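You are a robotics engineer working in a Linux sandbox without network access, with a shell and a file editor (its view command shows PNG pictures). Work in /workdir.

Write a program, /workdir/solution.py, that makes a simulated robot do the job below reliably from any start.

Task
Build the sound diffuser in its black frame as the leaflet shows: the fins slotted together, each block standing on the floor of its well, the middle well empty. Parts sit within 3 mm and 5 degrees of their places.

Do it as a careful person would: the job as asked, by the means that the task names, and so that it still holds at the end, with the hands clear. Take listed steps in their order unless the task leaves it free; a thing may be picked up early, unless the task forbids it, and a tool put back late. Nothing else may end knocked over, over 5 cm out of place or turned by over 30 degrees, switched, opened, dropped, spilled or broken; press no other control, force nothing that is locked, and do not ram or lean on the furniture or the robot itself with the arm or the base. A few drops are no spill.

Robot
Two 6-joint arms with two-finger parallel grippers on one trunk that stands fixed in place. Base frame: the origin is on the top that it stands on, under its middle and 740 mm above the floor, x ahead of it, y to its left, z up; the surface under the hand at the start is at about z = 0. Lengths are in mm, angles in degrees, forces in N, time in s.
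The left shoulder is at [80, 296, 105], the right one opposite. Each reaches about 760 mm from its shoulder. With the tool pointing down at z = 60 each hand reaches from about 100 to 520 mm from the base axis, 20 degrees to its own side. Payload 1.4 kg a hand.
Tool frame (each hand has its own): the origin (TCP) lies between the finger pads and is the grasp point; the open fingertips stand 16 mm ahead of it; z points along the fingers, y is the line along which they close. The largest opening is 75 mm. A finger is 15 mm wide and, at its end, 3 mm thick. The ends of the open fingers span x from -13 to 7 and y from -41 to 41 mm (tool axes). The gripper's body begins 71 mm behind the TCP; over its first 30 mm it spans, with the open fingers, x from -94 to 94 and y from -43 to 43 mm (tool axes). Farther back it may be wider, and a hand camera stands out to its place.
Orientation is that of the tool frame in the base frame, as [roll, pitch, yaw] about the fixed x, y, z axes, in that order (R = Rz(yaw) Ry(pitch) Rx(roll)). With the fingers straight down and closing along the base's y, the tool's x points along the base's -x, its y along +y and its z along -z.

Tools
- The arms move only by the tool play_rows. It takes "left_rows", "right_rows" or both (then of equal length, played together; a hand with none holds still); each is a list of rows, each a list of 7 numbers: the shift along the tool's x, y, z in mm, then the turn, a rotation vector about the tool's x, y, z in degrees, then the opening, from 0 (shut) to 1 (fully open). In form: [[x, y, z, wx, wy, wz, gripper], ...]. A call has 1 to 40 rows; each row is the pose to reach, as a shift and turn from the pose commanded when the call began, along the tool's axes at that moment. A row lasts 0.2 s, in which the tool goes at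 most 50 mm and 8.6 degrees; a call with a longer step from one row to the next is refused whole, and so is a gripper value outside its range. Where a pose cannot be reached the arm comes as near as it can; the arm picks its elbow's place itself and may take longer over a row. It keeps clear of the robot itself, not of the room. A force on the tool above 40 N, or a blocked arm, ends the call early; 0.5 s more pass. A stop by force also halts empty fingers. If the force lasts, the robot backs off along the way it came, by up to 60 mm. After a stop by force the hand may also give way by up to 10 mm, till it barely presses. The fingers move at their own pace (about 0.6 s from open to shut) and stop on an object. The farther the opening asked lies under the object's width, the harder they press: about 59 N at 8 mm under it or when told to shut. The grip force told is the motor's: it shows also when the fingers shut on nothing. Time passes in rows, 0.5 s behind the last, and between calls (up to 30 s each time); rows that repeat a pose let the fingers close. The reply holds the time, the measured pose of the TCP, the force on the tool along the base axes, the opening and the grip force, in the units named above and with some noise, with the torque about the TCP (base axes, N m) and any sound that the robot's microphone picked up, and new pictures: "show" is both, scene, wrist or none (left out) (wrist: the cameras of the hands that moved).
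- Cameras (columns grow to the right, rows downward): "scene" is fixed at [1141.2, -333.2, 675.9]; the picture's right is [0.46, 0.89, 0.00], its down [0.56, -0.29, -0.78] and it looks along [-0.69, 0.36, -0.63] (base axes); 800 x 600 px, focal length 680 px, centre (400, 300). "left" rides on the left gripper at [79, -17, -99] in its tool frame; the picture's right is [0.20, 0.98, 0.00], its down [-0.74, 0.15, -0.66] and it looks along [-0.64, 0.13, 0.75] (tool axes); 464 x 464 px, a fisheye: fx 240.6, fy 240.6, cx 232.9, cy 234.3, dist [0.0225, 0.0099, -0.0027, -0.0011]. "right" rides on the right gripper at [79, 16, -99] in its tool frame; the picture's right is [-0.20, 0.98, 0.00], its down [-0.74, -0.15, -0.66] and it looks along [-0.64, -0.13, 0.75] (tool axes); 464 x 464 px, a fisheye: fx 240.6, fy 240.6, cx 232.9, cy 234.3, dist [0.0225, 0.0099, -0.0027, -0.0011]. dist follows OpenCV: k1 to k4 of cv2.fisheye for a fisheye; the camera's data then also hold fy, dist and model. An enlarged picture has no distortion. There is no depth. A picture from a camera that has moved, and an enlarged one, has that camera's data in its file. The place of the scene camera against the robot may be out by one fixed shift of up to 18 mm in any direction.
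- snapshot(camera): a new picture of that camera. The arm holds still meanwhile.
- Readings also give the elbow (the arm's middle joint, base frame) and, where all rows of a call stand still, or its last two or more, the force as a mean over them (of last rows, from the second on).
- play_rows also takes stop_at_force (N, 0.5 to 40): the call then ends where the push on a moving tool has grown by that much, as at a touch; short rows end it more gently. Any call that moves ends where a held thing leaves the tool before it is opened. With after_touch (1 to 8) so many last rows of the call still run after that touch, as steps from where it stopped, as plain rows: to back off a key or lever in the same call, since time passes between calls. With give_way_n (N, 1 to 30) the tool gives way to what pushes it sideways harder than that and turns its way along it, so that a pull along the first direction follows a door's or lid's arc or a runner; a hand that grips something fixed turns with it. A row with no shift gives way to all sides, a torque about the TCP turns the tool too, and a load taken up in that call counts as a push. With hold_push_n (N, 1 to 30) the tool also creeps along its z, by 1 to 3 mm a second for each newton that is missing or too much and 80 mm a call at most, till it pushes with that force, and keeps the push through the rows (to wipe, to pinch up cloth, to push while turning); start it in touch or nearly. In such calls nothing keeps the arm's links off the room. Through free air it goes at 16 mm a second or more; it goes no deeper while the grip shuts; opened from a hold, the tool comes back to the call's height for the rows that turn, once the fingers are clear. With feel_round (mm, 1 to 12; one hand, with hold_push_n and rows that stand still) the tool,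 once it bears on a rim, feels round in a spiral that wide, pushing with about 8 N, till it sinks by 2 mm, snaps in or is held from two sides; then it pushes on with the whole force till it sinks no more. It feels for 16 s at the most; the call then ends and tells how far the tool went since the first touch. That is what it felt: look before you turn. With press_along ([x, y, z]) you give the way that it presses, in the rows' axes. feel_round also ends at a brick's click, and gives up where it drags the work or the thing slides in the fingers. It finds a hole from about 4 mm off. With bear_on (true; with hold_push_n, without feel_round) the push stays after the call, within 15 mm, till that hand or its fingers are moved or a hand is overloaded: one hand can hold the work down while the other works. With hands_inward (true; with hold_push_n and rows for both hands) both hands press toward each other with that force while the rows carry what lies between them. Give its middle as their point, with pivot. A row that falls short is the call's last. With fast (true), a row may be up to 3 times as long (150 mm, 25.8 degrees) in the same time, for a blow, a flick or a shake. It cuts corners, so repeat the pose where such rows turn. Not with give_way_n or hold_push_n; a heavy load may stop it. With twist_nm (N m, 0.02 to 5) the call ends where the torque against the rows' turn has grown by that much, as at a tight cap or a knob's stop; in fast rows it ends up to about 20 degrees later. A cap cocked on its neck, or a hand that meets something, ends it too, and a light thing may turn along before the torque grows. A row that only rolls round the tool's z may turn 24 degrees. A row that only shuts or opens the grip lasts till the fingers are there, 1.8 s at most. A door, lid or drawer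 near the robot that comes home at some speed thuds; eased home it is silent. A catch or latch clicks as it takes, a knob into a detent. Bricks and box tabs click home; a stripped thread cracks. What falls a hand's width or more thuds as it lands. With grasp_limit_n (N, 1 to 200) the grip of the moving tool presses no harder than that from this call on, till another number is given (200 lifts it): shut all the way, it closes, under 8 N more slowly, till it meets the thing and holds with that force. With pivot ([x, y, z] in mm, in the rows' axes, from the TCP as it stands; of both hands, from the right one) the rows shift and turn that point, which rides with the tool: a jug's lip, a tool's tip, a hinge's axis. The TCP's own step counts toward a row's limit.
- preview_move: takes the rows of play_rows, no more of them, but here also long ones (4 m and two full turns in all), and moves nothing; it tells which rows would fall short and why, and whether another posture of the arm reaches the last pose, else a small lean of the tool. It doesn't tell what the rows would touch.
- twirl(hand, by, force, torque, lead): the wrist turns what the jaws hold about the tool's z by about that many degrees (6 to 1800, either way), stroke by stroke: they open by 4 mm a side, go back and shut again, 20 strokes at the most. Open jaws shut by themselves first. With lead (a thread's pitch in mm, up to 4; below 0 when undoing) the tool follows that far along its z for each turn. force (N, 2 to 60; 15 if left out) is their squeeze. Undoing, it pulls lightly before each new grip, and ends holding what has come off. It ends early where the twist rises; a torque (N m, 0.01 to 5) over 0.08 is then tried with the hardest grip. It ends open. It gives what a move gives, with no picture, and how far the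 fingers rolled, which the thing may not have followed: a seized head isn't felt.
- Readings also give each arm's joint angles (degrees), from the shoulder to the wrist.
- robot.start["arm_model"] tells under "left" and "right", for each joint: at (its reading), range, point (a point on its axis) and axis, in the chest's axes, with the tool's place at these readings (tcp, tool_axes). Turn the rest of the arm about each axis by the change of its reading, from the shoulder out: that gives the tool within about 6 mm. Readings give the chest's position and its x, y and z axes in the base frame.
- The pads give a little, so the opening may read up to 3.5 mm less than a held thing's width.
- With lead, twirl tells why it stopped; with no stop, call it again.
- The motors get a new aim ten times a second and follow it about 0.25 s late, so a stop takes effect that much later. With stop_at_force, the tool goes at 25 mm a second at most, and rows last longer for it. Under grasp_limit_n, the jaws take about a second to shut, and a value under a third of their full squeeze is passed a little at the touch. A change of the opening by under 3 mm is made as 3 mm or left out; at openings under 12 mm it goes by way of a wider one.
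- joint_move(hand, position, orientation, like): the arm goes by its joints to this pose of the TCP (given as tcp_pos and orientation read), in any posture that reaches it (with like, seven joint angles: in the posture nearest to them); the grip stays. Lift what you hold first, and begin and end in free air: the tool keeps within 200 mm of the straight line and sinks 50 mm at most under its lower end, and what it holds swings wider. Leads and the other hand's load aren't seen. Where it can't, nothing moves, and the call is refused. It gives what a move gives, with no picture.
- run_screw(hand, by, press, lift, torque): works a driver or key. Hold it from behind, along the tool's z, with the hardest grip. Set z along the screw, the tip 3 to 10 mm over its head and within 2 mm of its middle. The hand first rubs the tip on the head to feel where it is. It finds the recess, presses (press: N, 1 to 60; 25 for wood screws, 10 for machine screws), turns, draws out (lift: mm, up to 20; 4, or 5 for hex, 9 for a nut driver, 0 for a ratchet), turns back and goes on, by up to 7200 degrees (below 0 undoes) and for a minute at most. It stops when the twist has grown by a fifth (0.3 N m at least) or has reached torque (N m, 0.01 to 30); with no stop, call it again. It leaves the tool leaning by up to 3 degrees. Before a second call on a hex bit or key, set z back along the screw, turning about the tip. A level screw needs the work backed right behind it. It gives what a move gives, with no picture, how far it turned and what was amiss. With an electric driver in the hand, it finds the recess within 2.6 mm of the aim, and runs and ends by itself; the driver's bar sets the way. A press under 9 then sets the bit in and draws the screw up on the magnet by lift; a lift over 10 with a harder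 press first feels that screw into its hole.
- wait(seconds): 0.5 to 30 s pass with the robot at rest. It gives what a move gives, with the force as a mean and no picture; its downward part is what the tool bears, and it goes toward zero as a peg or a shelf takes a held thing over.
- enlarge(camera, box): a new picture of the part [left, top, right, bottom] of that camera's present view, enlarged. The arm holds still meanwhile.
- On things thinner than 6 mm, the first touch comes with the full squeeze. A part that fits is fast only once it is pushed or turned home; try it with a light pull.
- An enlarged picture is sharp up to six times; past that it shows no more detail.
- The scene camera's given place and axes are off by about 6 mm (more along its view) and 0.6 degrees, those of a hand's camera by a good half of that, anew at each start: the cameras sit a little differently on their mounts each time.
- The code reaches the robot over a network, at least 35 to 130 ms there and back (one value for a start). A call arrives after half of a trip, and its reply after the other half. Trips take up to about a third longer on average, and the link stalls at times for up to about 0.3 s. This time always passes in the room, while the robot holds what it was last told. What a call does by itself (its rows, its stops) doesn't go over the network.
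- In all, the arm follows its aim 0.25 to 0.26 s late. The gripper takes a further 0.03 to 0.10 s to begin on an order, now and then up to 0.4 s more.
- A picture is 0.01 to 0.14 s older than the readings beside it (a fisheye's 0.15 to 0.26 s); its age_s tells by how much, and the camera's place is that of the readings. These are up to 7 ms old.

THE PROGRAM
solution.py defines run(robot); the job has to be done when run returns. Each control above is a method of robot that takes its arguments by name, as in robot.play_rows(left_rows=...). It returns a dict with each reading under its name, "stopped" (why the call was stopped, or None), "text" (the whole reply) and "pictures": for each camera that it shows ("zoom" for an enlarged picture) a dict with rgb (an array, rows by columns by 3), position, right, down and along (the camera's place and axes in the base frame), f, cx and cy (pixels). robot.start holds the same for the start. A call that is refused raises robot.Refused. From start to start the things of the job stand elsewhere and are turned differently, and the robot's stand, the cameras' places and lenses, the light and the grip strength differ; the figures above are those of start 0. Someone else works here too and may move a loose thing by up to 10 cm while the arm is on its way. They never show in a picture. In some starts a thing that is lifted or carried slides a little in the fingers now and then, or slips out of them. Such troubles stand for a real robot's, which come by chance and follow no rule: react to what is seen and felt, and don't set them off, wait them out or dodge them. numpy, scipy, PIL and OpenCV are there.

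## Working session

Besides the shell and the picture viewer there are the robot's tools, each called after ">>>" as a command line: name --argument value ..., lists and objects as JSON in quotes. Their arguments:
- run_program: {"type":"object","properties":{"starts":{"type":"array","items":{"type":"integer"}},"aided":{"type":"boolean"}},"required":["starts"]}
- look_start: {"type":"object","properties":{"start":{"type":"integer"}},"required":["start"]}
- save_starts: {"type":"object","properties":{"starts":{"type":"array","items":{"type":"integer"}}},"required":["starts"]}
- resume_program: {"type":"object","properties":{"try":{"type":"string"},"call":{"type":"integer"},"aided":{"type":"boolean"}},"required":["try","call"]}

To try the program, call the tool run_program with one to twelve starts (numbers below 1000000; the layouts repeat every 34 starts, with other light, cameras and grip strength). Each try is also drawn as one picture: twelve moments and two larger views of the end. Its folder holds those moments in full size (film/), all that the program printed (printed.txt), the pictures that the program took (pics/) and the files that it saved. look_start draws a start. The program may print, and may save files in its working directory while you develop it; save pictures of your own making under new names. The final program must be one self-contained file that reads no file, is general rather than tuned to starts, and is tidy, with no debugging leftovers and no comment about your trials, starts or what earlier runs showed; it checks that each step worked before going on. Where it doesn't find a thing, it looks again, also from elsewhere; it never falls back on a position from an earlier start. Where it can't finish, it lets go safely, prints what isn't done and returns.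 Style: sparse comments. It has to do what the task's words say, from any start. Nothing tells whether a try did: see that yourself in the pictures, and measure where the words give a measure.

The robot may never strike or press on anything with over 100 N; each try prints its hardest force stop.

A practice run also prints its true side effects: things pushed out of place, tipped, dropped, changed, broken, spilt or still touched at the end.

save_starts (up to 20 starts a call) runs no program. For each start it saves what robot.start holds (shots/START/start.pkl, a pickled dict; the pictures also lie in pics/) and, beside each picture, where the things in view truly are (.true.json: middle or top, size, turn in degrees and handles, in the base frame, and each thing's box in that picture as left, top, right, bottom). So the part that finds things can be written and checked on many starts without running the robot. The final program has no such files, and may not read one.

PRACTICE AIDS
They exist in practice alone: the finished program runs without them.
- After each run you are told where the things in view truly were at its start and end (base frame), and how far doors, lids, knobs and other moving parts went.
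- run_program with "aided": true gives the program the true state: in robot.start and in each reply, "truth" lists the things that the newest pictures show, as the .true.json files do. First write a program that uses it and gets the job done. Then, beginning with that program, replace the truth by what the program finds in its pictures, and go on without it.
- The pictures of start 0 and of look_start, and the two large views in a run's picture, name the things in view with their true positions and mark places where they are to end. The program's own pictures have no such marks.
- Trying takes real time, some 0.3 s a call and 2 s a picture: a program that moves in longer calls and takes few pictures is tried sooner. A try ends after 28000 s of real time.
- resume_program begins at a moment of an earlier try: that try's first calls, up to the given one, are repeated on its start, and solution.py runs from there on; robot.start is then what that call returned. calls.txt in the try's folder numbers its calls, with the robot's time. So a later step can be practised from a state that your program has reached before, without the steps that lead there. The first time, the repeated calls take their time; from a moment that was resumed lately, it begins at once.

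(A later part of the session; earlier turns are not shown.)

```bash
cd /workdir; cat build.sh; cat tmp/devrun.py tmp/exp9.py tmp/exp12.py
```

```text
#!/bin/bash
cd /workdir; rm -f solution.py
for f in kin shapes view world find space arm job; do [ $f != kin ] && printf '\n\n' >> solution.py; cat src/$f.py >> solution.py; done
cat /dev/null "$@" >> solution.py; python -m py_compile solution.py

import pickle,time,traceback,os
np.set_printoptions(precision=2,suppress=True,linewidth=200)
_log=open('log.txt','w',buffering=1)
def log(*a): print(*a,file=_log)
def draw(view,bodies,name,sc=2):
    e=Edges(view,bodies,range(len(bodies)-1),3,4) if len(bodies)>1 else None
    im=(255*(view.rgb[:,:,::-1]/255.)**.75).astype(np.uint8);im=cv2.resize(im,None,fx=sc,fy=sc,interpolation=cv2.INTER_CUBIC)
    if e and len(e.P):
        for u,k in zip(e.uv,e.nearest(np.zeros(len(e.P)),1.2)[1]): cv2.circle(im,tuple(np.int32(((u+.5)*sc-.5)*16)),16,(0,255,0) if k>.25 else (0,0,255),-1,cv2.LINE_AA,4)
    cv2.imwrite(name+'.jpg',im)
_rec=open('replies.pkl','wb')
def record(n,name,k,r):
    r=dict(r);r['pictures']={c:{**p,'rgb':cv2.imencode('.png',np.asarray(p['rgb'],np.uint8))[1]} for c,p in (r.get('pictures') or {}).items() if c!='left'}
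    pickle.dump((n,name,k,r),_rec);_rec.flush()
def where(e): return ' '.join(f'{f.name}:{f.lineno}' for f in traceback.extract_tb(e.__traceback__)[-5:])
class Counter:
    """counts calls, logs them"""
    def __init__(s,robot,n=0): s.robot,s.n,s.start,s.Refused=robot,n,robot.start,robot.Refused;s.last=robot.start;record(n,'start',{},robot.start)
    def __getattr__(s,name):
        def call(**k):
            flush()
            r=getattr(s.robot,name)(**k);s.n+=1;s.last=r;record(s.n,name,k,r)
            if 'show' not in k and 'right_ft_force' in r:
                log(f"#{s.n} t{r.get('t',0):.0f} {name} {len(k.get('right_rows',[]))} {[(a,b) for a,b in k.items() if 'rows' not in a and b!=200] or ''} F",np.array(r['right_ft_force']),'gap',r['right_finger_gap'],r['right_gripper_force'],r['stopped'] or '',*[l for l in r['text'].split('\n') if 'sound' in l.lower() or 'heard' in l.lower()])
            return r
        return call
_pending=[];_J=[]
def flush():
    while _pending:
        n,v,w=_pending.pop();v.T=w.camera.place
        if DRAW: draw(v,w.bodies(),f'v{n:03d}')
DRAW=True
import collections
_look=Arm.look
def look(self):
    v=_look(self);_pending.append((self.robot.n,v,self.world));log(f'#{self.robot.n} look at',self.place[:3,3]);return v
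Arm.look=look
_fit=World.fit
def fit(self,view,thing,*a,**k):
    f=_fit(self,view,thing,*a,**k)
    log(f'     fit {thing.kind}{"?" if f.doubt else ""} q{f.quality:.2f} n{f.count}',apply(f.D,thing.place[:3,3])-thing.place[:3,3],rotvec(f.D[:3,:3]));return f
World.fit=fit
_line=Arm.line
def line(self,*poses,**k):
    ok=_line(self,*poses,**k);log('     line to',poses[-1][:3,3],'miss',self.place[:3,3]-poses[-1][:3,3],rotvec(self.place[:3,:3]@poses[-1][:3,:3].T));return ok
Arm.line=line
def save(job,name=''):
    flush();r=job.arm.robot;job.arm.robot=None
    state={k:v for k,v in job.__dict__.items()}
    def plain(o,seen):
        if isinstance(o,tuple): return tuple(plain(v,seen) for v in o)
        if isinstance(o,(Thing,World,Arm,View)):
            if id(o) not in seen: seen[id(o)]=d={'__c':type(o).__name__};d.update({k:plain(v,seen) for k,v in o.__dict__.items()})
            return seen[id(o)]
        if isinstance(o,list): return [plain(v,seen) for v in o]
        if isinstance(o,dict): return {k:plain(v,seen) for k,v in o.items()}
        return o
    pickle.dump(plain(state,{}),open(f'state{r.n:03d}.pkl','wb'));job.arm.robot=r;log(f'=== saved {r.n} {name}')
def load(robot,path):
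    def build(o,seen):
        if isinstance(o,dict) and '__c' in o:
            if id(o) not in seen:
                seen[id(o)]=x=object.__new__(globals()[o['__c']]);x.__dict__.update({k:build(v,seen) for k,v in o.items() if k!='__c'})
            return seen[id(o)]
        if isinstance(o,(list,tuple)): return type(o)([build(v,seen) for v in o])
        if isinstance(o,dict): return {k:build(v,seen) for k,v in o.items()}
        return o
    job=object.__new__(Job);job.__dict__.update(build(pickle.load(open('/workdir/runs/'+path,'rb')),{}))
    job.arm.robot=Counter(robot,int(path[-7:-4]));return job
def run(robot):
    t=time.time()
    try: main(robot)
    except Exception as e: log('!!! END',repr(e),where(e));print('END',repr(e),where(e))
    flush();log('real',time.time()-t,'cpu',time.process_time())
_watch=Job.watch
def rel(job,fin):
    if not job.empty_seats(): return
    D=inv(job.frame.place@job.empty_seats()[0][1])@fin.place
    if fin.kind in LENGTH:
        h=LENGTH[fin.kind]/2;log('   REL near',apply(D,(-h,0,0))+(h,0,0),'far',apply(D,(h,0,0))-(h,0,0),'roll',rotvec(D[:3,:3])[0].round(2))
    else:
        log('   REL',D[:3,3],min((rotvec((D@q)[:3,:3]) for q in QUARTERS),key=np.linalg.norm))
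def watch(self,thing):
    r=_watch(self,thing);rel(self,thing);return r
Job.watch=watch
def traced(name,keep=False):
    f=getattr(Job,name)
    def g(self,*a,**k):
        log(f'=== {name}',*[x if isinstance(x,str) else (x.kind,x.place[:3,3]) if isinstance(x,Thing) else x[:3,3] for x in a if isinstance(x,(str,Thing)) or getattr(x,'shape',0)==(4,4)])
        r=f(self,*a,**k)
        if keep: save(self,keep)
        return r
    setattr(Job,name,g)
for _n in ('fill_well','fill_grooves','set_aside','move_frame','put_down','put_block','stand_fin','grip_middle','draw_fin','push_home'): traced(_n)
traced('release','in')
_survey=Job.survey
def survey(self):
    _survey(self);log('=== survey missing',[k for k in [*LENGTH,*HEIGHT] for _ in range(self.missing(k))],'not upright',[(t.kind,t.place[:3,3]) for t in self.world.things if t.place[2,2]<.8],'frame',self.frame.place[:2,3]);save(self,'survey')
Job.survey=survey
_creep=Arm.creep
def creep(self,*P):
    _creep(self,*P);T=P[-1];log('     crept miss',self.place[:3,3]-T[:3,3],rotvec(self.place[:3,:3]@T[:3,:3].T),'stretch',round(joints(T)[1],1))
Arm.creep=creep
_seek=World.seek
def seek(self,view,thing,guesses,*a,**k):
    World.fit=quiet;_q.clear();old=thing.T
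    try: ok=_seek(self,view,thing,guesses,*a,**k)
    finally: World.fit=fit
    log(f'     seek {thing.kind} {ok}',' '.join(f'{100*q:.0f}' for q in _q),'from',old[:3,3],'to',thing.T[:3,3],rotvec(thing.T[:3,:3]));return ok
_q=[]
def quiet(self,*a,**k):
    f=_fit(self,*a,**k);_q.append(f.quality);return f
World.seek=seek
def truth_of(r,word): return [(np.round(t['centre']),t.get('turn',t.get('yaw'))) for t in (r.get('truth') or []) if word in t['name']]
def proceed(job,step):
    seen=collections.Counter()
    for attempt in range(20):
        try:
            step();step=job.recover;job.work();job.arm.look();log('=== DONE');print('DONE');return
        except Trouble as trouble:
            step=job.recover
            log('!!! TROUBLE',trouble,where(trouble));print('trouble at',job.arm.robot.n,str(trouble)[:70]);save(job,'trouble')
            job.arm.robot.snapshot(camera='scene')
            seen[len(job.empty_seats()),str(trouble)[:12]]+=1
            if max(seen.values())>(5 if 'fingers' in str(trouble) else 2): return
def main(robot):
    job=Job(Counter(robot));park_left(job.arm.robot);proceed(job,job.survey)
SEATS_ALL=SEATS
def main(robot):
    job=Job(Counter(robot));park_left(job.arm.robot)
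    def work(self=job):
        while self.empty_seats()[0][0] in LENGTH: self.fill_grooves(*self.empty_seats()[0])
    Job.work=work
    proceed(job,job.survey)
```

```bash
cd /workdir && cat src/world.py src/arm.py
```

```text
def adjoint(T):
    return about(T[:3, 3]) @ np.kron(np.eye(2), T[:3, :3])


def planar(x, y, yaw=0.0, z=0.0):
    return pose(rot(EZ, yaw), (x, y, z))


def yaw_of(T):
    return math.degrees(math.atan2(T[1, 0], T[0, 0]))


def untwist(T):
    return np.r_[T[:3, 3], np.radians(rotvec(T[:3, :3]))]


def variances(mm, degrees):
    return np.r_[np.ones(3) * mm, np.ones(3) * np.radians(degrees)] ** 2


def error_basis(q, play):
    """How far each joint truly stands from its reading: per offset, per give under weight and per backlash."""
    T, axes, points = chain(q)
    masses = [((points[1] + points[2]) / 2, 1.5), ((points[2] + points[3]) / 2, 1.0), (points[3], 0.45),
              (points[4], 0.4), (apply(T, (-44, 0, -100)), 0.7)]
    torque = [sum(m * np.cross(p - points[i], -0.00981 * EZ) @ axes[i] for p, m in masses[max(i - 1, 0):]) for i in range(6)]
    return np.hstack([np.eye(6), np.diag(torque)[:, 1:], np.diag(-play)[:, [0, 4]]])


class Thing:
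    """Something rigid at T in its parent's frame, or in the base frame if it has none."""

    def __init__(self, kind, T, parent=None):
        self.kind, self.T, self.parent, self.slot = kind, T, parent, None

    @property
    def place(self):
        return self.T if self.parent is None else self.parent.place @ self.T

    def rides_on(self, other):
        return self is other or self.parent is not None and self.parent.rides_on(other)


class World:
    """A Kalman filter over the arm's errors, the hand camera's mount and the places of all things."""

    WANDER = variances(1.1, 0.22)
    BIAS = 0.3

    def __init__(self, reading, mount):
        self.errors = np.r_[np.zeros(6), 0.03, 0.3, 0, 0, 0, 0.14, 0.07]
        self.P = np.diag(np.r_[0.01, 1.5, 2.5, 2, 1.5, 2, 0.1, 0.35, 0.5, 0.4, 0.4, 0.05, 0.05] ** 2)
        self.nodes, self.things, self.spare = [], [], []
        self.reading, self.gap = reading, 75.0
        self.q, self.play = joints(reading)[0], np.zeros(6)
        self.stand = self.add('stand', planar(*SHOULDER[:2]), None, (0, 0, 6), (0.7, 0.9, 0))
        self.flange = Thing('flange', reading, self.stand)
        self.hand = self.add('hand', np.eye(4), self.flange, 0.9, 0.18)
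        self.camera = self.add('camera', mount, self.hand, (3, 3, 5), 0.3)
        self.follow(reading)

    def add(self, kind, T, parent, mm, degrees):
        thing = Thing(kind, T, parent)
        if not self.spare:
            self.spare.append(slice(len(self.P), len(self.P) + 6))
            self.P = np.pad(self.P, (0, 6))
        thing.slot = self.spare.pop()
        self.nodes.append(thing)
        if kind in SHAPES:
            self.things.append(thing)
        self.put(thing, T, parent, mm, degrees)
        return thing

    def remove(self, thing):
        self.things.remove(thing)
        self.nodes.remove(thing)
        self.spare.append(thing.slot)

    def put(self, thing, T, parent, mm, degrees):
        """Give a thing a new place, with sigmas along its own axes."""
        thing.T, thing.parent = T, parent
        self.P[thing.slot] = self.P[:, thing.slot] = 0
        self.loosen(thing, mm, degrees)

    def leave(self, thing, T, mm, degrees):
        """The hand has left a thing on the table at T, so the thing shares the hand's error."""
        self.put(thing, T, None, 0, 0)
        share = np.diag(np.concatenate((mm, degrees)) > 0) @ adjoint(inv(T)) @ self.jacobian(self.hand)
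        self.P[thing.slot] = share @ self.P
        self.P[:, thing.slot] = self.P @ share.T
        self.loosen(thing, mm, degrees)

    def loosen(self, thing, mm, degrees):
        self.P[thing.slot, thing.slot] += np.diag(variances(mm, degrees))

    def pass_by(self, q):
        self.play = np.clip(self.play + (q - self.q) / 0.14, -1, 1)
        self.q = q

    def follow(self, reading):
        """Take in a new reading of the tool's pose."""
        step = inv(self.reading) @ reading
        way = np.linalg.norm(step[:3, 3]) + 3 * np.linalg.norm(rotvec(step[:3, :3]))
        keep, s = math.exp(-way / 200 - 0.05 * min(way / 3, 1)), self.hand.slot
        self.hand.T = twist(keep * untwist(self.hand.T))
        self.P[s] *= keep
        self.P[:, s] *= keep
        self.P[s, s] += (1 - keep ** 2) * np.diag(self.WANDER)
        self.reading = reading
        self.pass_by(joints(reading)[0])
        self.basis = error_basis(self.q, self.play)
        self.place_flange()

    def place_flange(self):
        T, axes, points = chain(self.q + self.basis @ self.errors)
        self.base = self.stand.T @ planar(*-SHOULDER[:2])
        self.flange.T = planar(*-SHOULDER[:2]) @ T
        self.arm_jacobian = adjoint(self.base) @ np.radians(np.vstack([np.cross(points, axes).T, axes.T])) @ self.basis

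    def readings_for(self, T):
        """The joint readings at which the tool truly stands at T, with the backlash as it lies now."""
        keep = math.exp(-np.linalg.norm(T[:3, 3] - self.hand.place[:3, 3]) / 200)
        q = true = joints(inv(self.base) @ T @ twist(-keep * untwist(self.hand.T)))[0]
        for _ in range(2):
            q = true - error_basis(q, self.play) @ self.errors
        return q

    def jacobian(self, thing):
        J = np.zeros((6, len(self.P)))
        while thing is not None:
            if thing is self.flange:
                J[:, :len(self.errors)] = self.arm_jacobian
            else:
                J[:, thing.slot] = adjoint(thing.place)
            thing = thing.parent
        return J

    def shift(self, x):
        self.errors = self.errors + x[:len(self.errors)]
        for node in self.nodes:
            node.T = node.T @ twist(x[node.slot])
        self.place_flange()

    def view(self, pic):
        view = View(pic)
        view.T = self.camera.place
        return view

    def bodies(self, things=None):
        return [(t.place, SHAPES[t.kind], MATERIAL[t.kind]) for t in (self.things if things is None else things)] + [
            (self.hand.place, hand_solids(self.gap, 1.0), 'hand')]

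    def noise(self, view, T, solids):
        """What it does to a fit that a body's edges all lie a part of a pixel off."""
        corners = apply(T, np.concatenate([s.corners for s in solids]))
        ray = corners.mean(0) - view.T[:3, 3]
        far, size = np.linalg.norm(ray), np.linalg.norm(corners.std(0))
        mm = self.BIAS * far / view.f
        axes = np.linalg.svd(ray[None])[2].T
        return spread(pose(axes, corners.mean(0)), (mm * far / size, mm, mm), math.degrees(mm / size))

    def fit(self, view, thing, doubt=None):
        """Fit a thing, with what rides on it, to the picture. The belief stays as it is."""
        view.T = self.camera.place
        if thing is self.hand:
            bodies, moving = [(thing.place, tip_solids(self.gap), 'black')], [0]
        else:
            bodies = self.bodies()
            moving = [i for i, t in enumerate(self.things) if t.rides_on(thing)]
        H = self.jacobian(thing) - self.jacobian(self.camera)
        noise = self.noise(view, *bodies[moving[0]][:2])
        S = H @ self.P @ H.T + noise
        if doubt is not None:
            S = S + spread(thing.place, *doubt)
        fit = Fit(view, bodies, moving, S)
        fit.thing, fit.noise, fit.doubt = thing, noise, doubt
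        return fit

    def believe(self, fit):
        thing, I = fit.thing, np.eye(6)
        if fit.doubt is not None:
            self.loosen(thing, *fit.doubt)
        seen = inv(self.camera.place) @ fit.D @ thing.place
        blur = adjoint(fit.D @ thing.place).T @ np.linalg.inv(I + fit.info @ fit.noise)
        info, pull = blur @ fit.info @ adjoint(fit.D @ thing.place), blur @ fit.pull
        done = np.zeros(len(self.P))
        for _ in range(4):
            H = adjoint(inv(thing.place)) @ (self.jacobian(thing) - self.jacobian(self.camera))
            gain = self.P @ H.T @ np.linalg.inv(I + info @ H @ self.P @ H.T)
            miss = untwist(inv(thing.place) @ self.camera.place @ seen)
            step = gain @ (pull + info @ (miss + H @ done)) - done
            self.shift(step)
            done += step
        self.P = self.P - gain @ info @ H @ self.P
        self.P = (self.P + self.P.T) / 2

    def best_fit(self, view, thing, doubt=None, gain=0.03):
        """With a doubt, the thing may have moved by so much, if that fits better by the gain."""
        fits = [self.fit(view, thing)] + ([self.fit(view, thing, doubt)] if doubt else [])
        return max(fits, key=lambda f: f.quality - gain * bool(f.doubt))

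    def accept(self, view, fit, least):
        if fit.quality > least:
            self.believe(fit)
        view.T = self.camera.place
        return fit.quality > least

    def observe(self, view, thing, least=0.25, doubt=None, gain=0.03):
        return self.accept(view, self.best_fit(view, thing, doubt, gain), least)

    def seek(self, view, thing, guesses, least, doubt=None):
        """Take in a thing that stands near one of these places in its parent's frame."""
        old, fits = thing.T, []
        for thing.T in guesses:
            fits.append((self.fit(view, thing, doubt), thing.T))
        fit, T = max(fits, key=lambda f: f[0].quality)
        thing.T = T if fit.quality > least else old
        # A guess comes from the picture, so it must tell nothing about the arm.
        fit.doubt = doubt and tuple(5 * np.array(d) for d in doubt)
        return self.accept(view, fit, least)
MIRROR = np.diag([1.0, -1, 1, 1])
OPEN = 75.0


class Trouble(Exception):
    """A step did not work."""


def read_pose(reply, hand='right'):
    return pose(Rotation.from_euler('xyz', reply[hand + '_orientation'], degrees=True).as_matrix(), reply[hand + '_tcp_pos'])


def moved(T, d):
    return pose(None, d) @ T


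def turned(T, axis, degrees, point):
    return pose(None, point) @ pose(rot(axis, degrees)) @ pose(None, -np.asarray(point)) @ T


def apart(A, B):
    return np.linalg.norm(A[:3, 3] - B[:3, 3]), np.linalg.norm(rotvec(A[:3, :3].T @ B[:3, :3]))


def between(A, B, mm=8.0, degrees=4.0):
    """Poses on the straight way from A to B, without A."""
    w = rotvec(B[:3, :3] @ A[:3, :3].T)
    n = math.ceil(max(*np.array(apart(A, B)) / (mm, degrees), 0.1))
    return [pose(rot(w, k / n) @ A[:3, :3], A[:3, 3] + (B[:3, 3] - A[:3, 3]) * k / n) for k in range(1, n + 1)]


def sweep(a, b, mm=28.0, degrees=5.5):
    """Postures on the way by the joints from a to b, without a."""
    n = 1
    while True:
        way = [a + (b - a) * k / n for k in range(n + 1)]
        poses = [chain(q)[0] for q in way]
        worst = np.max([np.array(apart(A, B)) / (mm, degrees) for A, B in zip(poses, poses[1:])])
        if worst <= 1:
            return way[1:]
        n = max(n + 1, int(n * worst))


def rows_for(start, poses, opening):
    steps = [inv(start) @ T for T in poses]
    return [[float(v) for v in (*S[:3, 3], *rotvec(S[:3, :3]), opening / OPEN)] for S in steps]


def within_reach(T):
    """The pose nearest to T, leaning outward and drawn in as far as the arm needs."""
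    for _ in range(60):
        q, stretch = joints(T)
        out = rot(EZ, q[0]) @ EX
        if stretch < 6:
            T = moved(T, -6 * out)
        elif q[3] > 82:
            T = turned(T, np.cross(out, EZ), 2, T[:3, 3])
        else:
            break
    return T


def rise(T, height, step=15.0):
    """Poses from T straight up to that height, leaning as the arm needs."""
    lift = max(height - T[2, 3], 0)
    return [T] + [within_reach(moved(T, (0, 0, z))) for z in np.linspace(0, lift, 1 + math.ceil(lift / step))[1:]]


def easy(poses, stretch=10.0):
    """Whether the arm reaches these poses with something to spare."""
    return all(left > stretch and (q > LOW + 6).all() and (q < HIGH - 6).all() and cramp(T, q) > 12
               for T, (q, left) in zip(poses, map(joints, poses)))


def park_left(robot):
    """Raise the idle left hand above everything on the table."""
    start = read_pose(robot.start, 'left')
    x, y, z = start[:3, 3]
    way = [joints(MIRROR @ start @ MIRROR)[0]]
    for p, tilt in (((min(x, 300), -y, z + 25), 10), ((300, -300, 320), 40), ((360, -320, 400), 55)):
        way += sweep(way[-1], joints(within_reach(pose(tool_axes(0, tilt), p)))[0])
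    robot.play_rows(left_rows=rows_for(start, [MIRROR @ chain(q)[0] @ MIRROR for q in way[1:]], OPEN))


class Arm:
    """The right arm. Friction makes each joint trail its aim, so the aim leads by what was last found."""

    def __init__(self, robot, world):
        self.robot, self.world, self.reply = robot, world, robot.start
        self.aim, self.opening = world.q.copy(), OPEN
        self.lead = np.array([[-0.25, -0.9, -0.75, -0.5, -0.45, -0.33], [0.25, 0.9, 0.4, 0.7, 0.45, 0.33]])

    @property
    def place(self):
        return self.world.hand.place

    @property
    def load(self):
        return next((t for t in self.world.things if t.parent is self.world.hand), None)

    def outline(self):
        """Balls round the hand and its load, in the tool frame."""
        load = [balls(apply(self.load.T, shell(self.load.kind)))] if self.load else []
        return np.vstack([hand_points(round(max(self.world.gap, self.opening)))] + load)

    def call(self, control, **arguments):
        try:
            self.reply = getattr(self.robot, control)(**arguments)
        except self.robot.Refused as refusal:
            raise Trouble(str(refusal))
        self.world.follow(read_pose(self.reply))
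        self.world.gap = self.reply['right_finger_gap']
        return self.reply

    def anchor(self):
        """Give the arm an absolute aim where it stands, in free air."""
        T = self.world.reading
        angles = Rotation.from_matrix(T[:3, :3]).as_euler('xyz', degrees=True)
        aim = self.world.q.copy()
        self.call('joint_move', hand='right', position=T[:3, 3].tolist(), orientation=angles.tolist())
        self.aim = aim

    def play(self, aims, **how):
        way = [self.aim]
        for q in aims:
            way += sweep(way[-1], q, 47, 8.2)
        while len(way) > 1:
            part, way = way[1:41], way[40:]
            rows = rows_for(chain(self.aim)[0], [chain(q)[0] for q in part], self.opening)
            reply = self.call('play_rows', right_rows=rows, **how)
            if reply['stopped'] or 'right hand out of reach' in reply['text']:
                self.aim = self.world.q.copy()
                raise Trouble(reply['stopped'] or 'the arm fell short')
            self.aim = part[-1]

    def run(self, way, learn=0.2, **how):
        """Bring the readings through these postures."""
        aims, last = [], self.world.q
        slack, travel = np.clip(self.aim - last, *(1.4 * self.lead)), np.zeros(6)
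        for q in way:
            step = np.where(np.abs(q - last) > 0.12, q - last, 0)
            travel = np.where(step * travel < 0, 0, travel) + step
            slack = np.where(step, self.lead[np.int32(step > 0), range(6)], slack)
            last = last + step
            aims.append(last + slack)
        for q in way[:-1]:
            self.world.pass_by(q)
        self.play(aims, **how)
        gain = learn * (np.abs(travel) > 1.5)
        self.lead[np.int32(travel > 0), range(6)] += gain * np.clip(last - self.world.q, -0.5, 0.5)

    def reaches(self, T):
        q = self.world.readings_for(T)
        return joints(T)[1] > 0 and (q > LOW).all() and (q < HIGH).all() and cramp(T, q) > 0

    def posture(self, T):
        if not self.reaches(T):
            raise Trouble('a pose is out of reach')
        return self.world.readings_for(T)

    def line(self, *poses, mm=12.0, **how):
        way, last = [], self.place
        for T in poses:
            way, last = way + between(last, T, mm), T
        self.run([self.posture(T) for T in way], **how)

    def creep(self, T):
        """Go slowly to a pose near the end of the arm's reach, and lower the shoulder if the hand has stuck above it."""
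        self.line(T, T, T, mm=3, learn=0)
        for _ in range(2):
            high = (self.place - T)[2, 3]
            if high > 2.5:
                step = np.eye(6)[1] * math.degrees(min(high - 1, 5) / math.dist(T[:2, 3], SHOULDER[:2]))
                self.play([self.aim + step * k for k in (0.33, 0.67, 1, 1)])

    def lift(self, mm):
        self.line(*rise(self.place, self.place[2, 3] + mm)[1:], mm=16, learn=0)

    def travel(self, goal, margin=16.0):
        """Go up, over and down again, as low as keeps the hand and its load clear of everything."""
        world, start, shape = self.world, self.place, self.outline()
        others = [t for t in world.things if t is not self.load]
        for least in (margin, margin / 2, 3):
            for height in np.arange(min(start[2, 3], goal[2, 3]), 420, 15):
                up, down = rise(start, height), rise(goal, height)[::-1]
                if not all(map(self.reaches, up[1:] + down)):
                    break
                over = sweep(world.readings_for(up[-1]), world.readings_for(down[0]))
                poses = [world.base @ chain(q + world.basis @ world.errors)[0] for q in over]
                if room([up[-1]] + poses, shape, others) > least and min(map(cramp, poses, over)) > 5:
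                    return self.run([self.posture(T) for T in up[1:]] + over + [self.posture(T) for T in down[1:]])
        raise Trouble('there is no free way')

    def grip(self, opening):
        self.opening = opening
        self.play([self.aim])
        return self.world.gap

    def look(self):
        self.play([self.aim], show='wrist')
        return self.world.view(self.reply['pictures']['right'])
```

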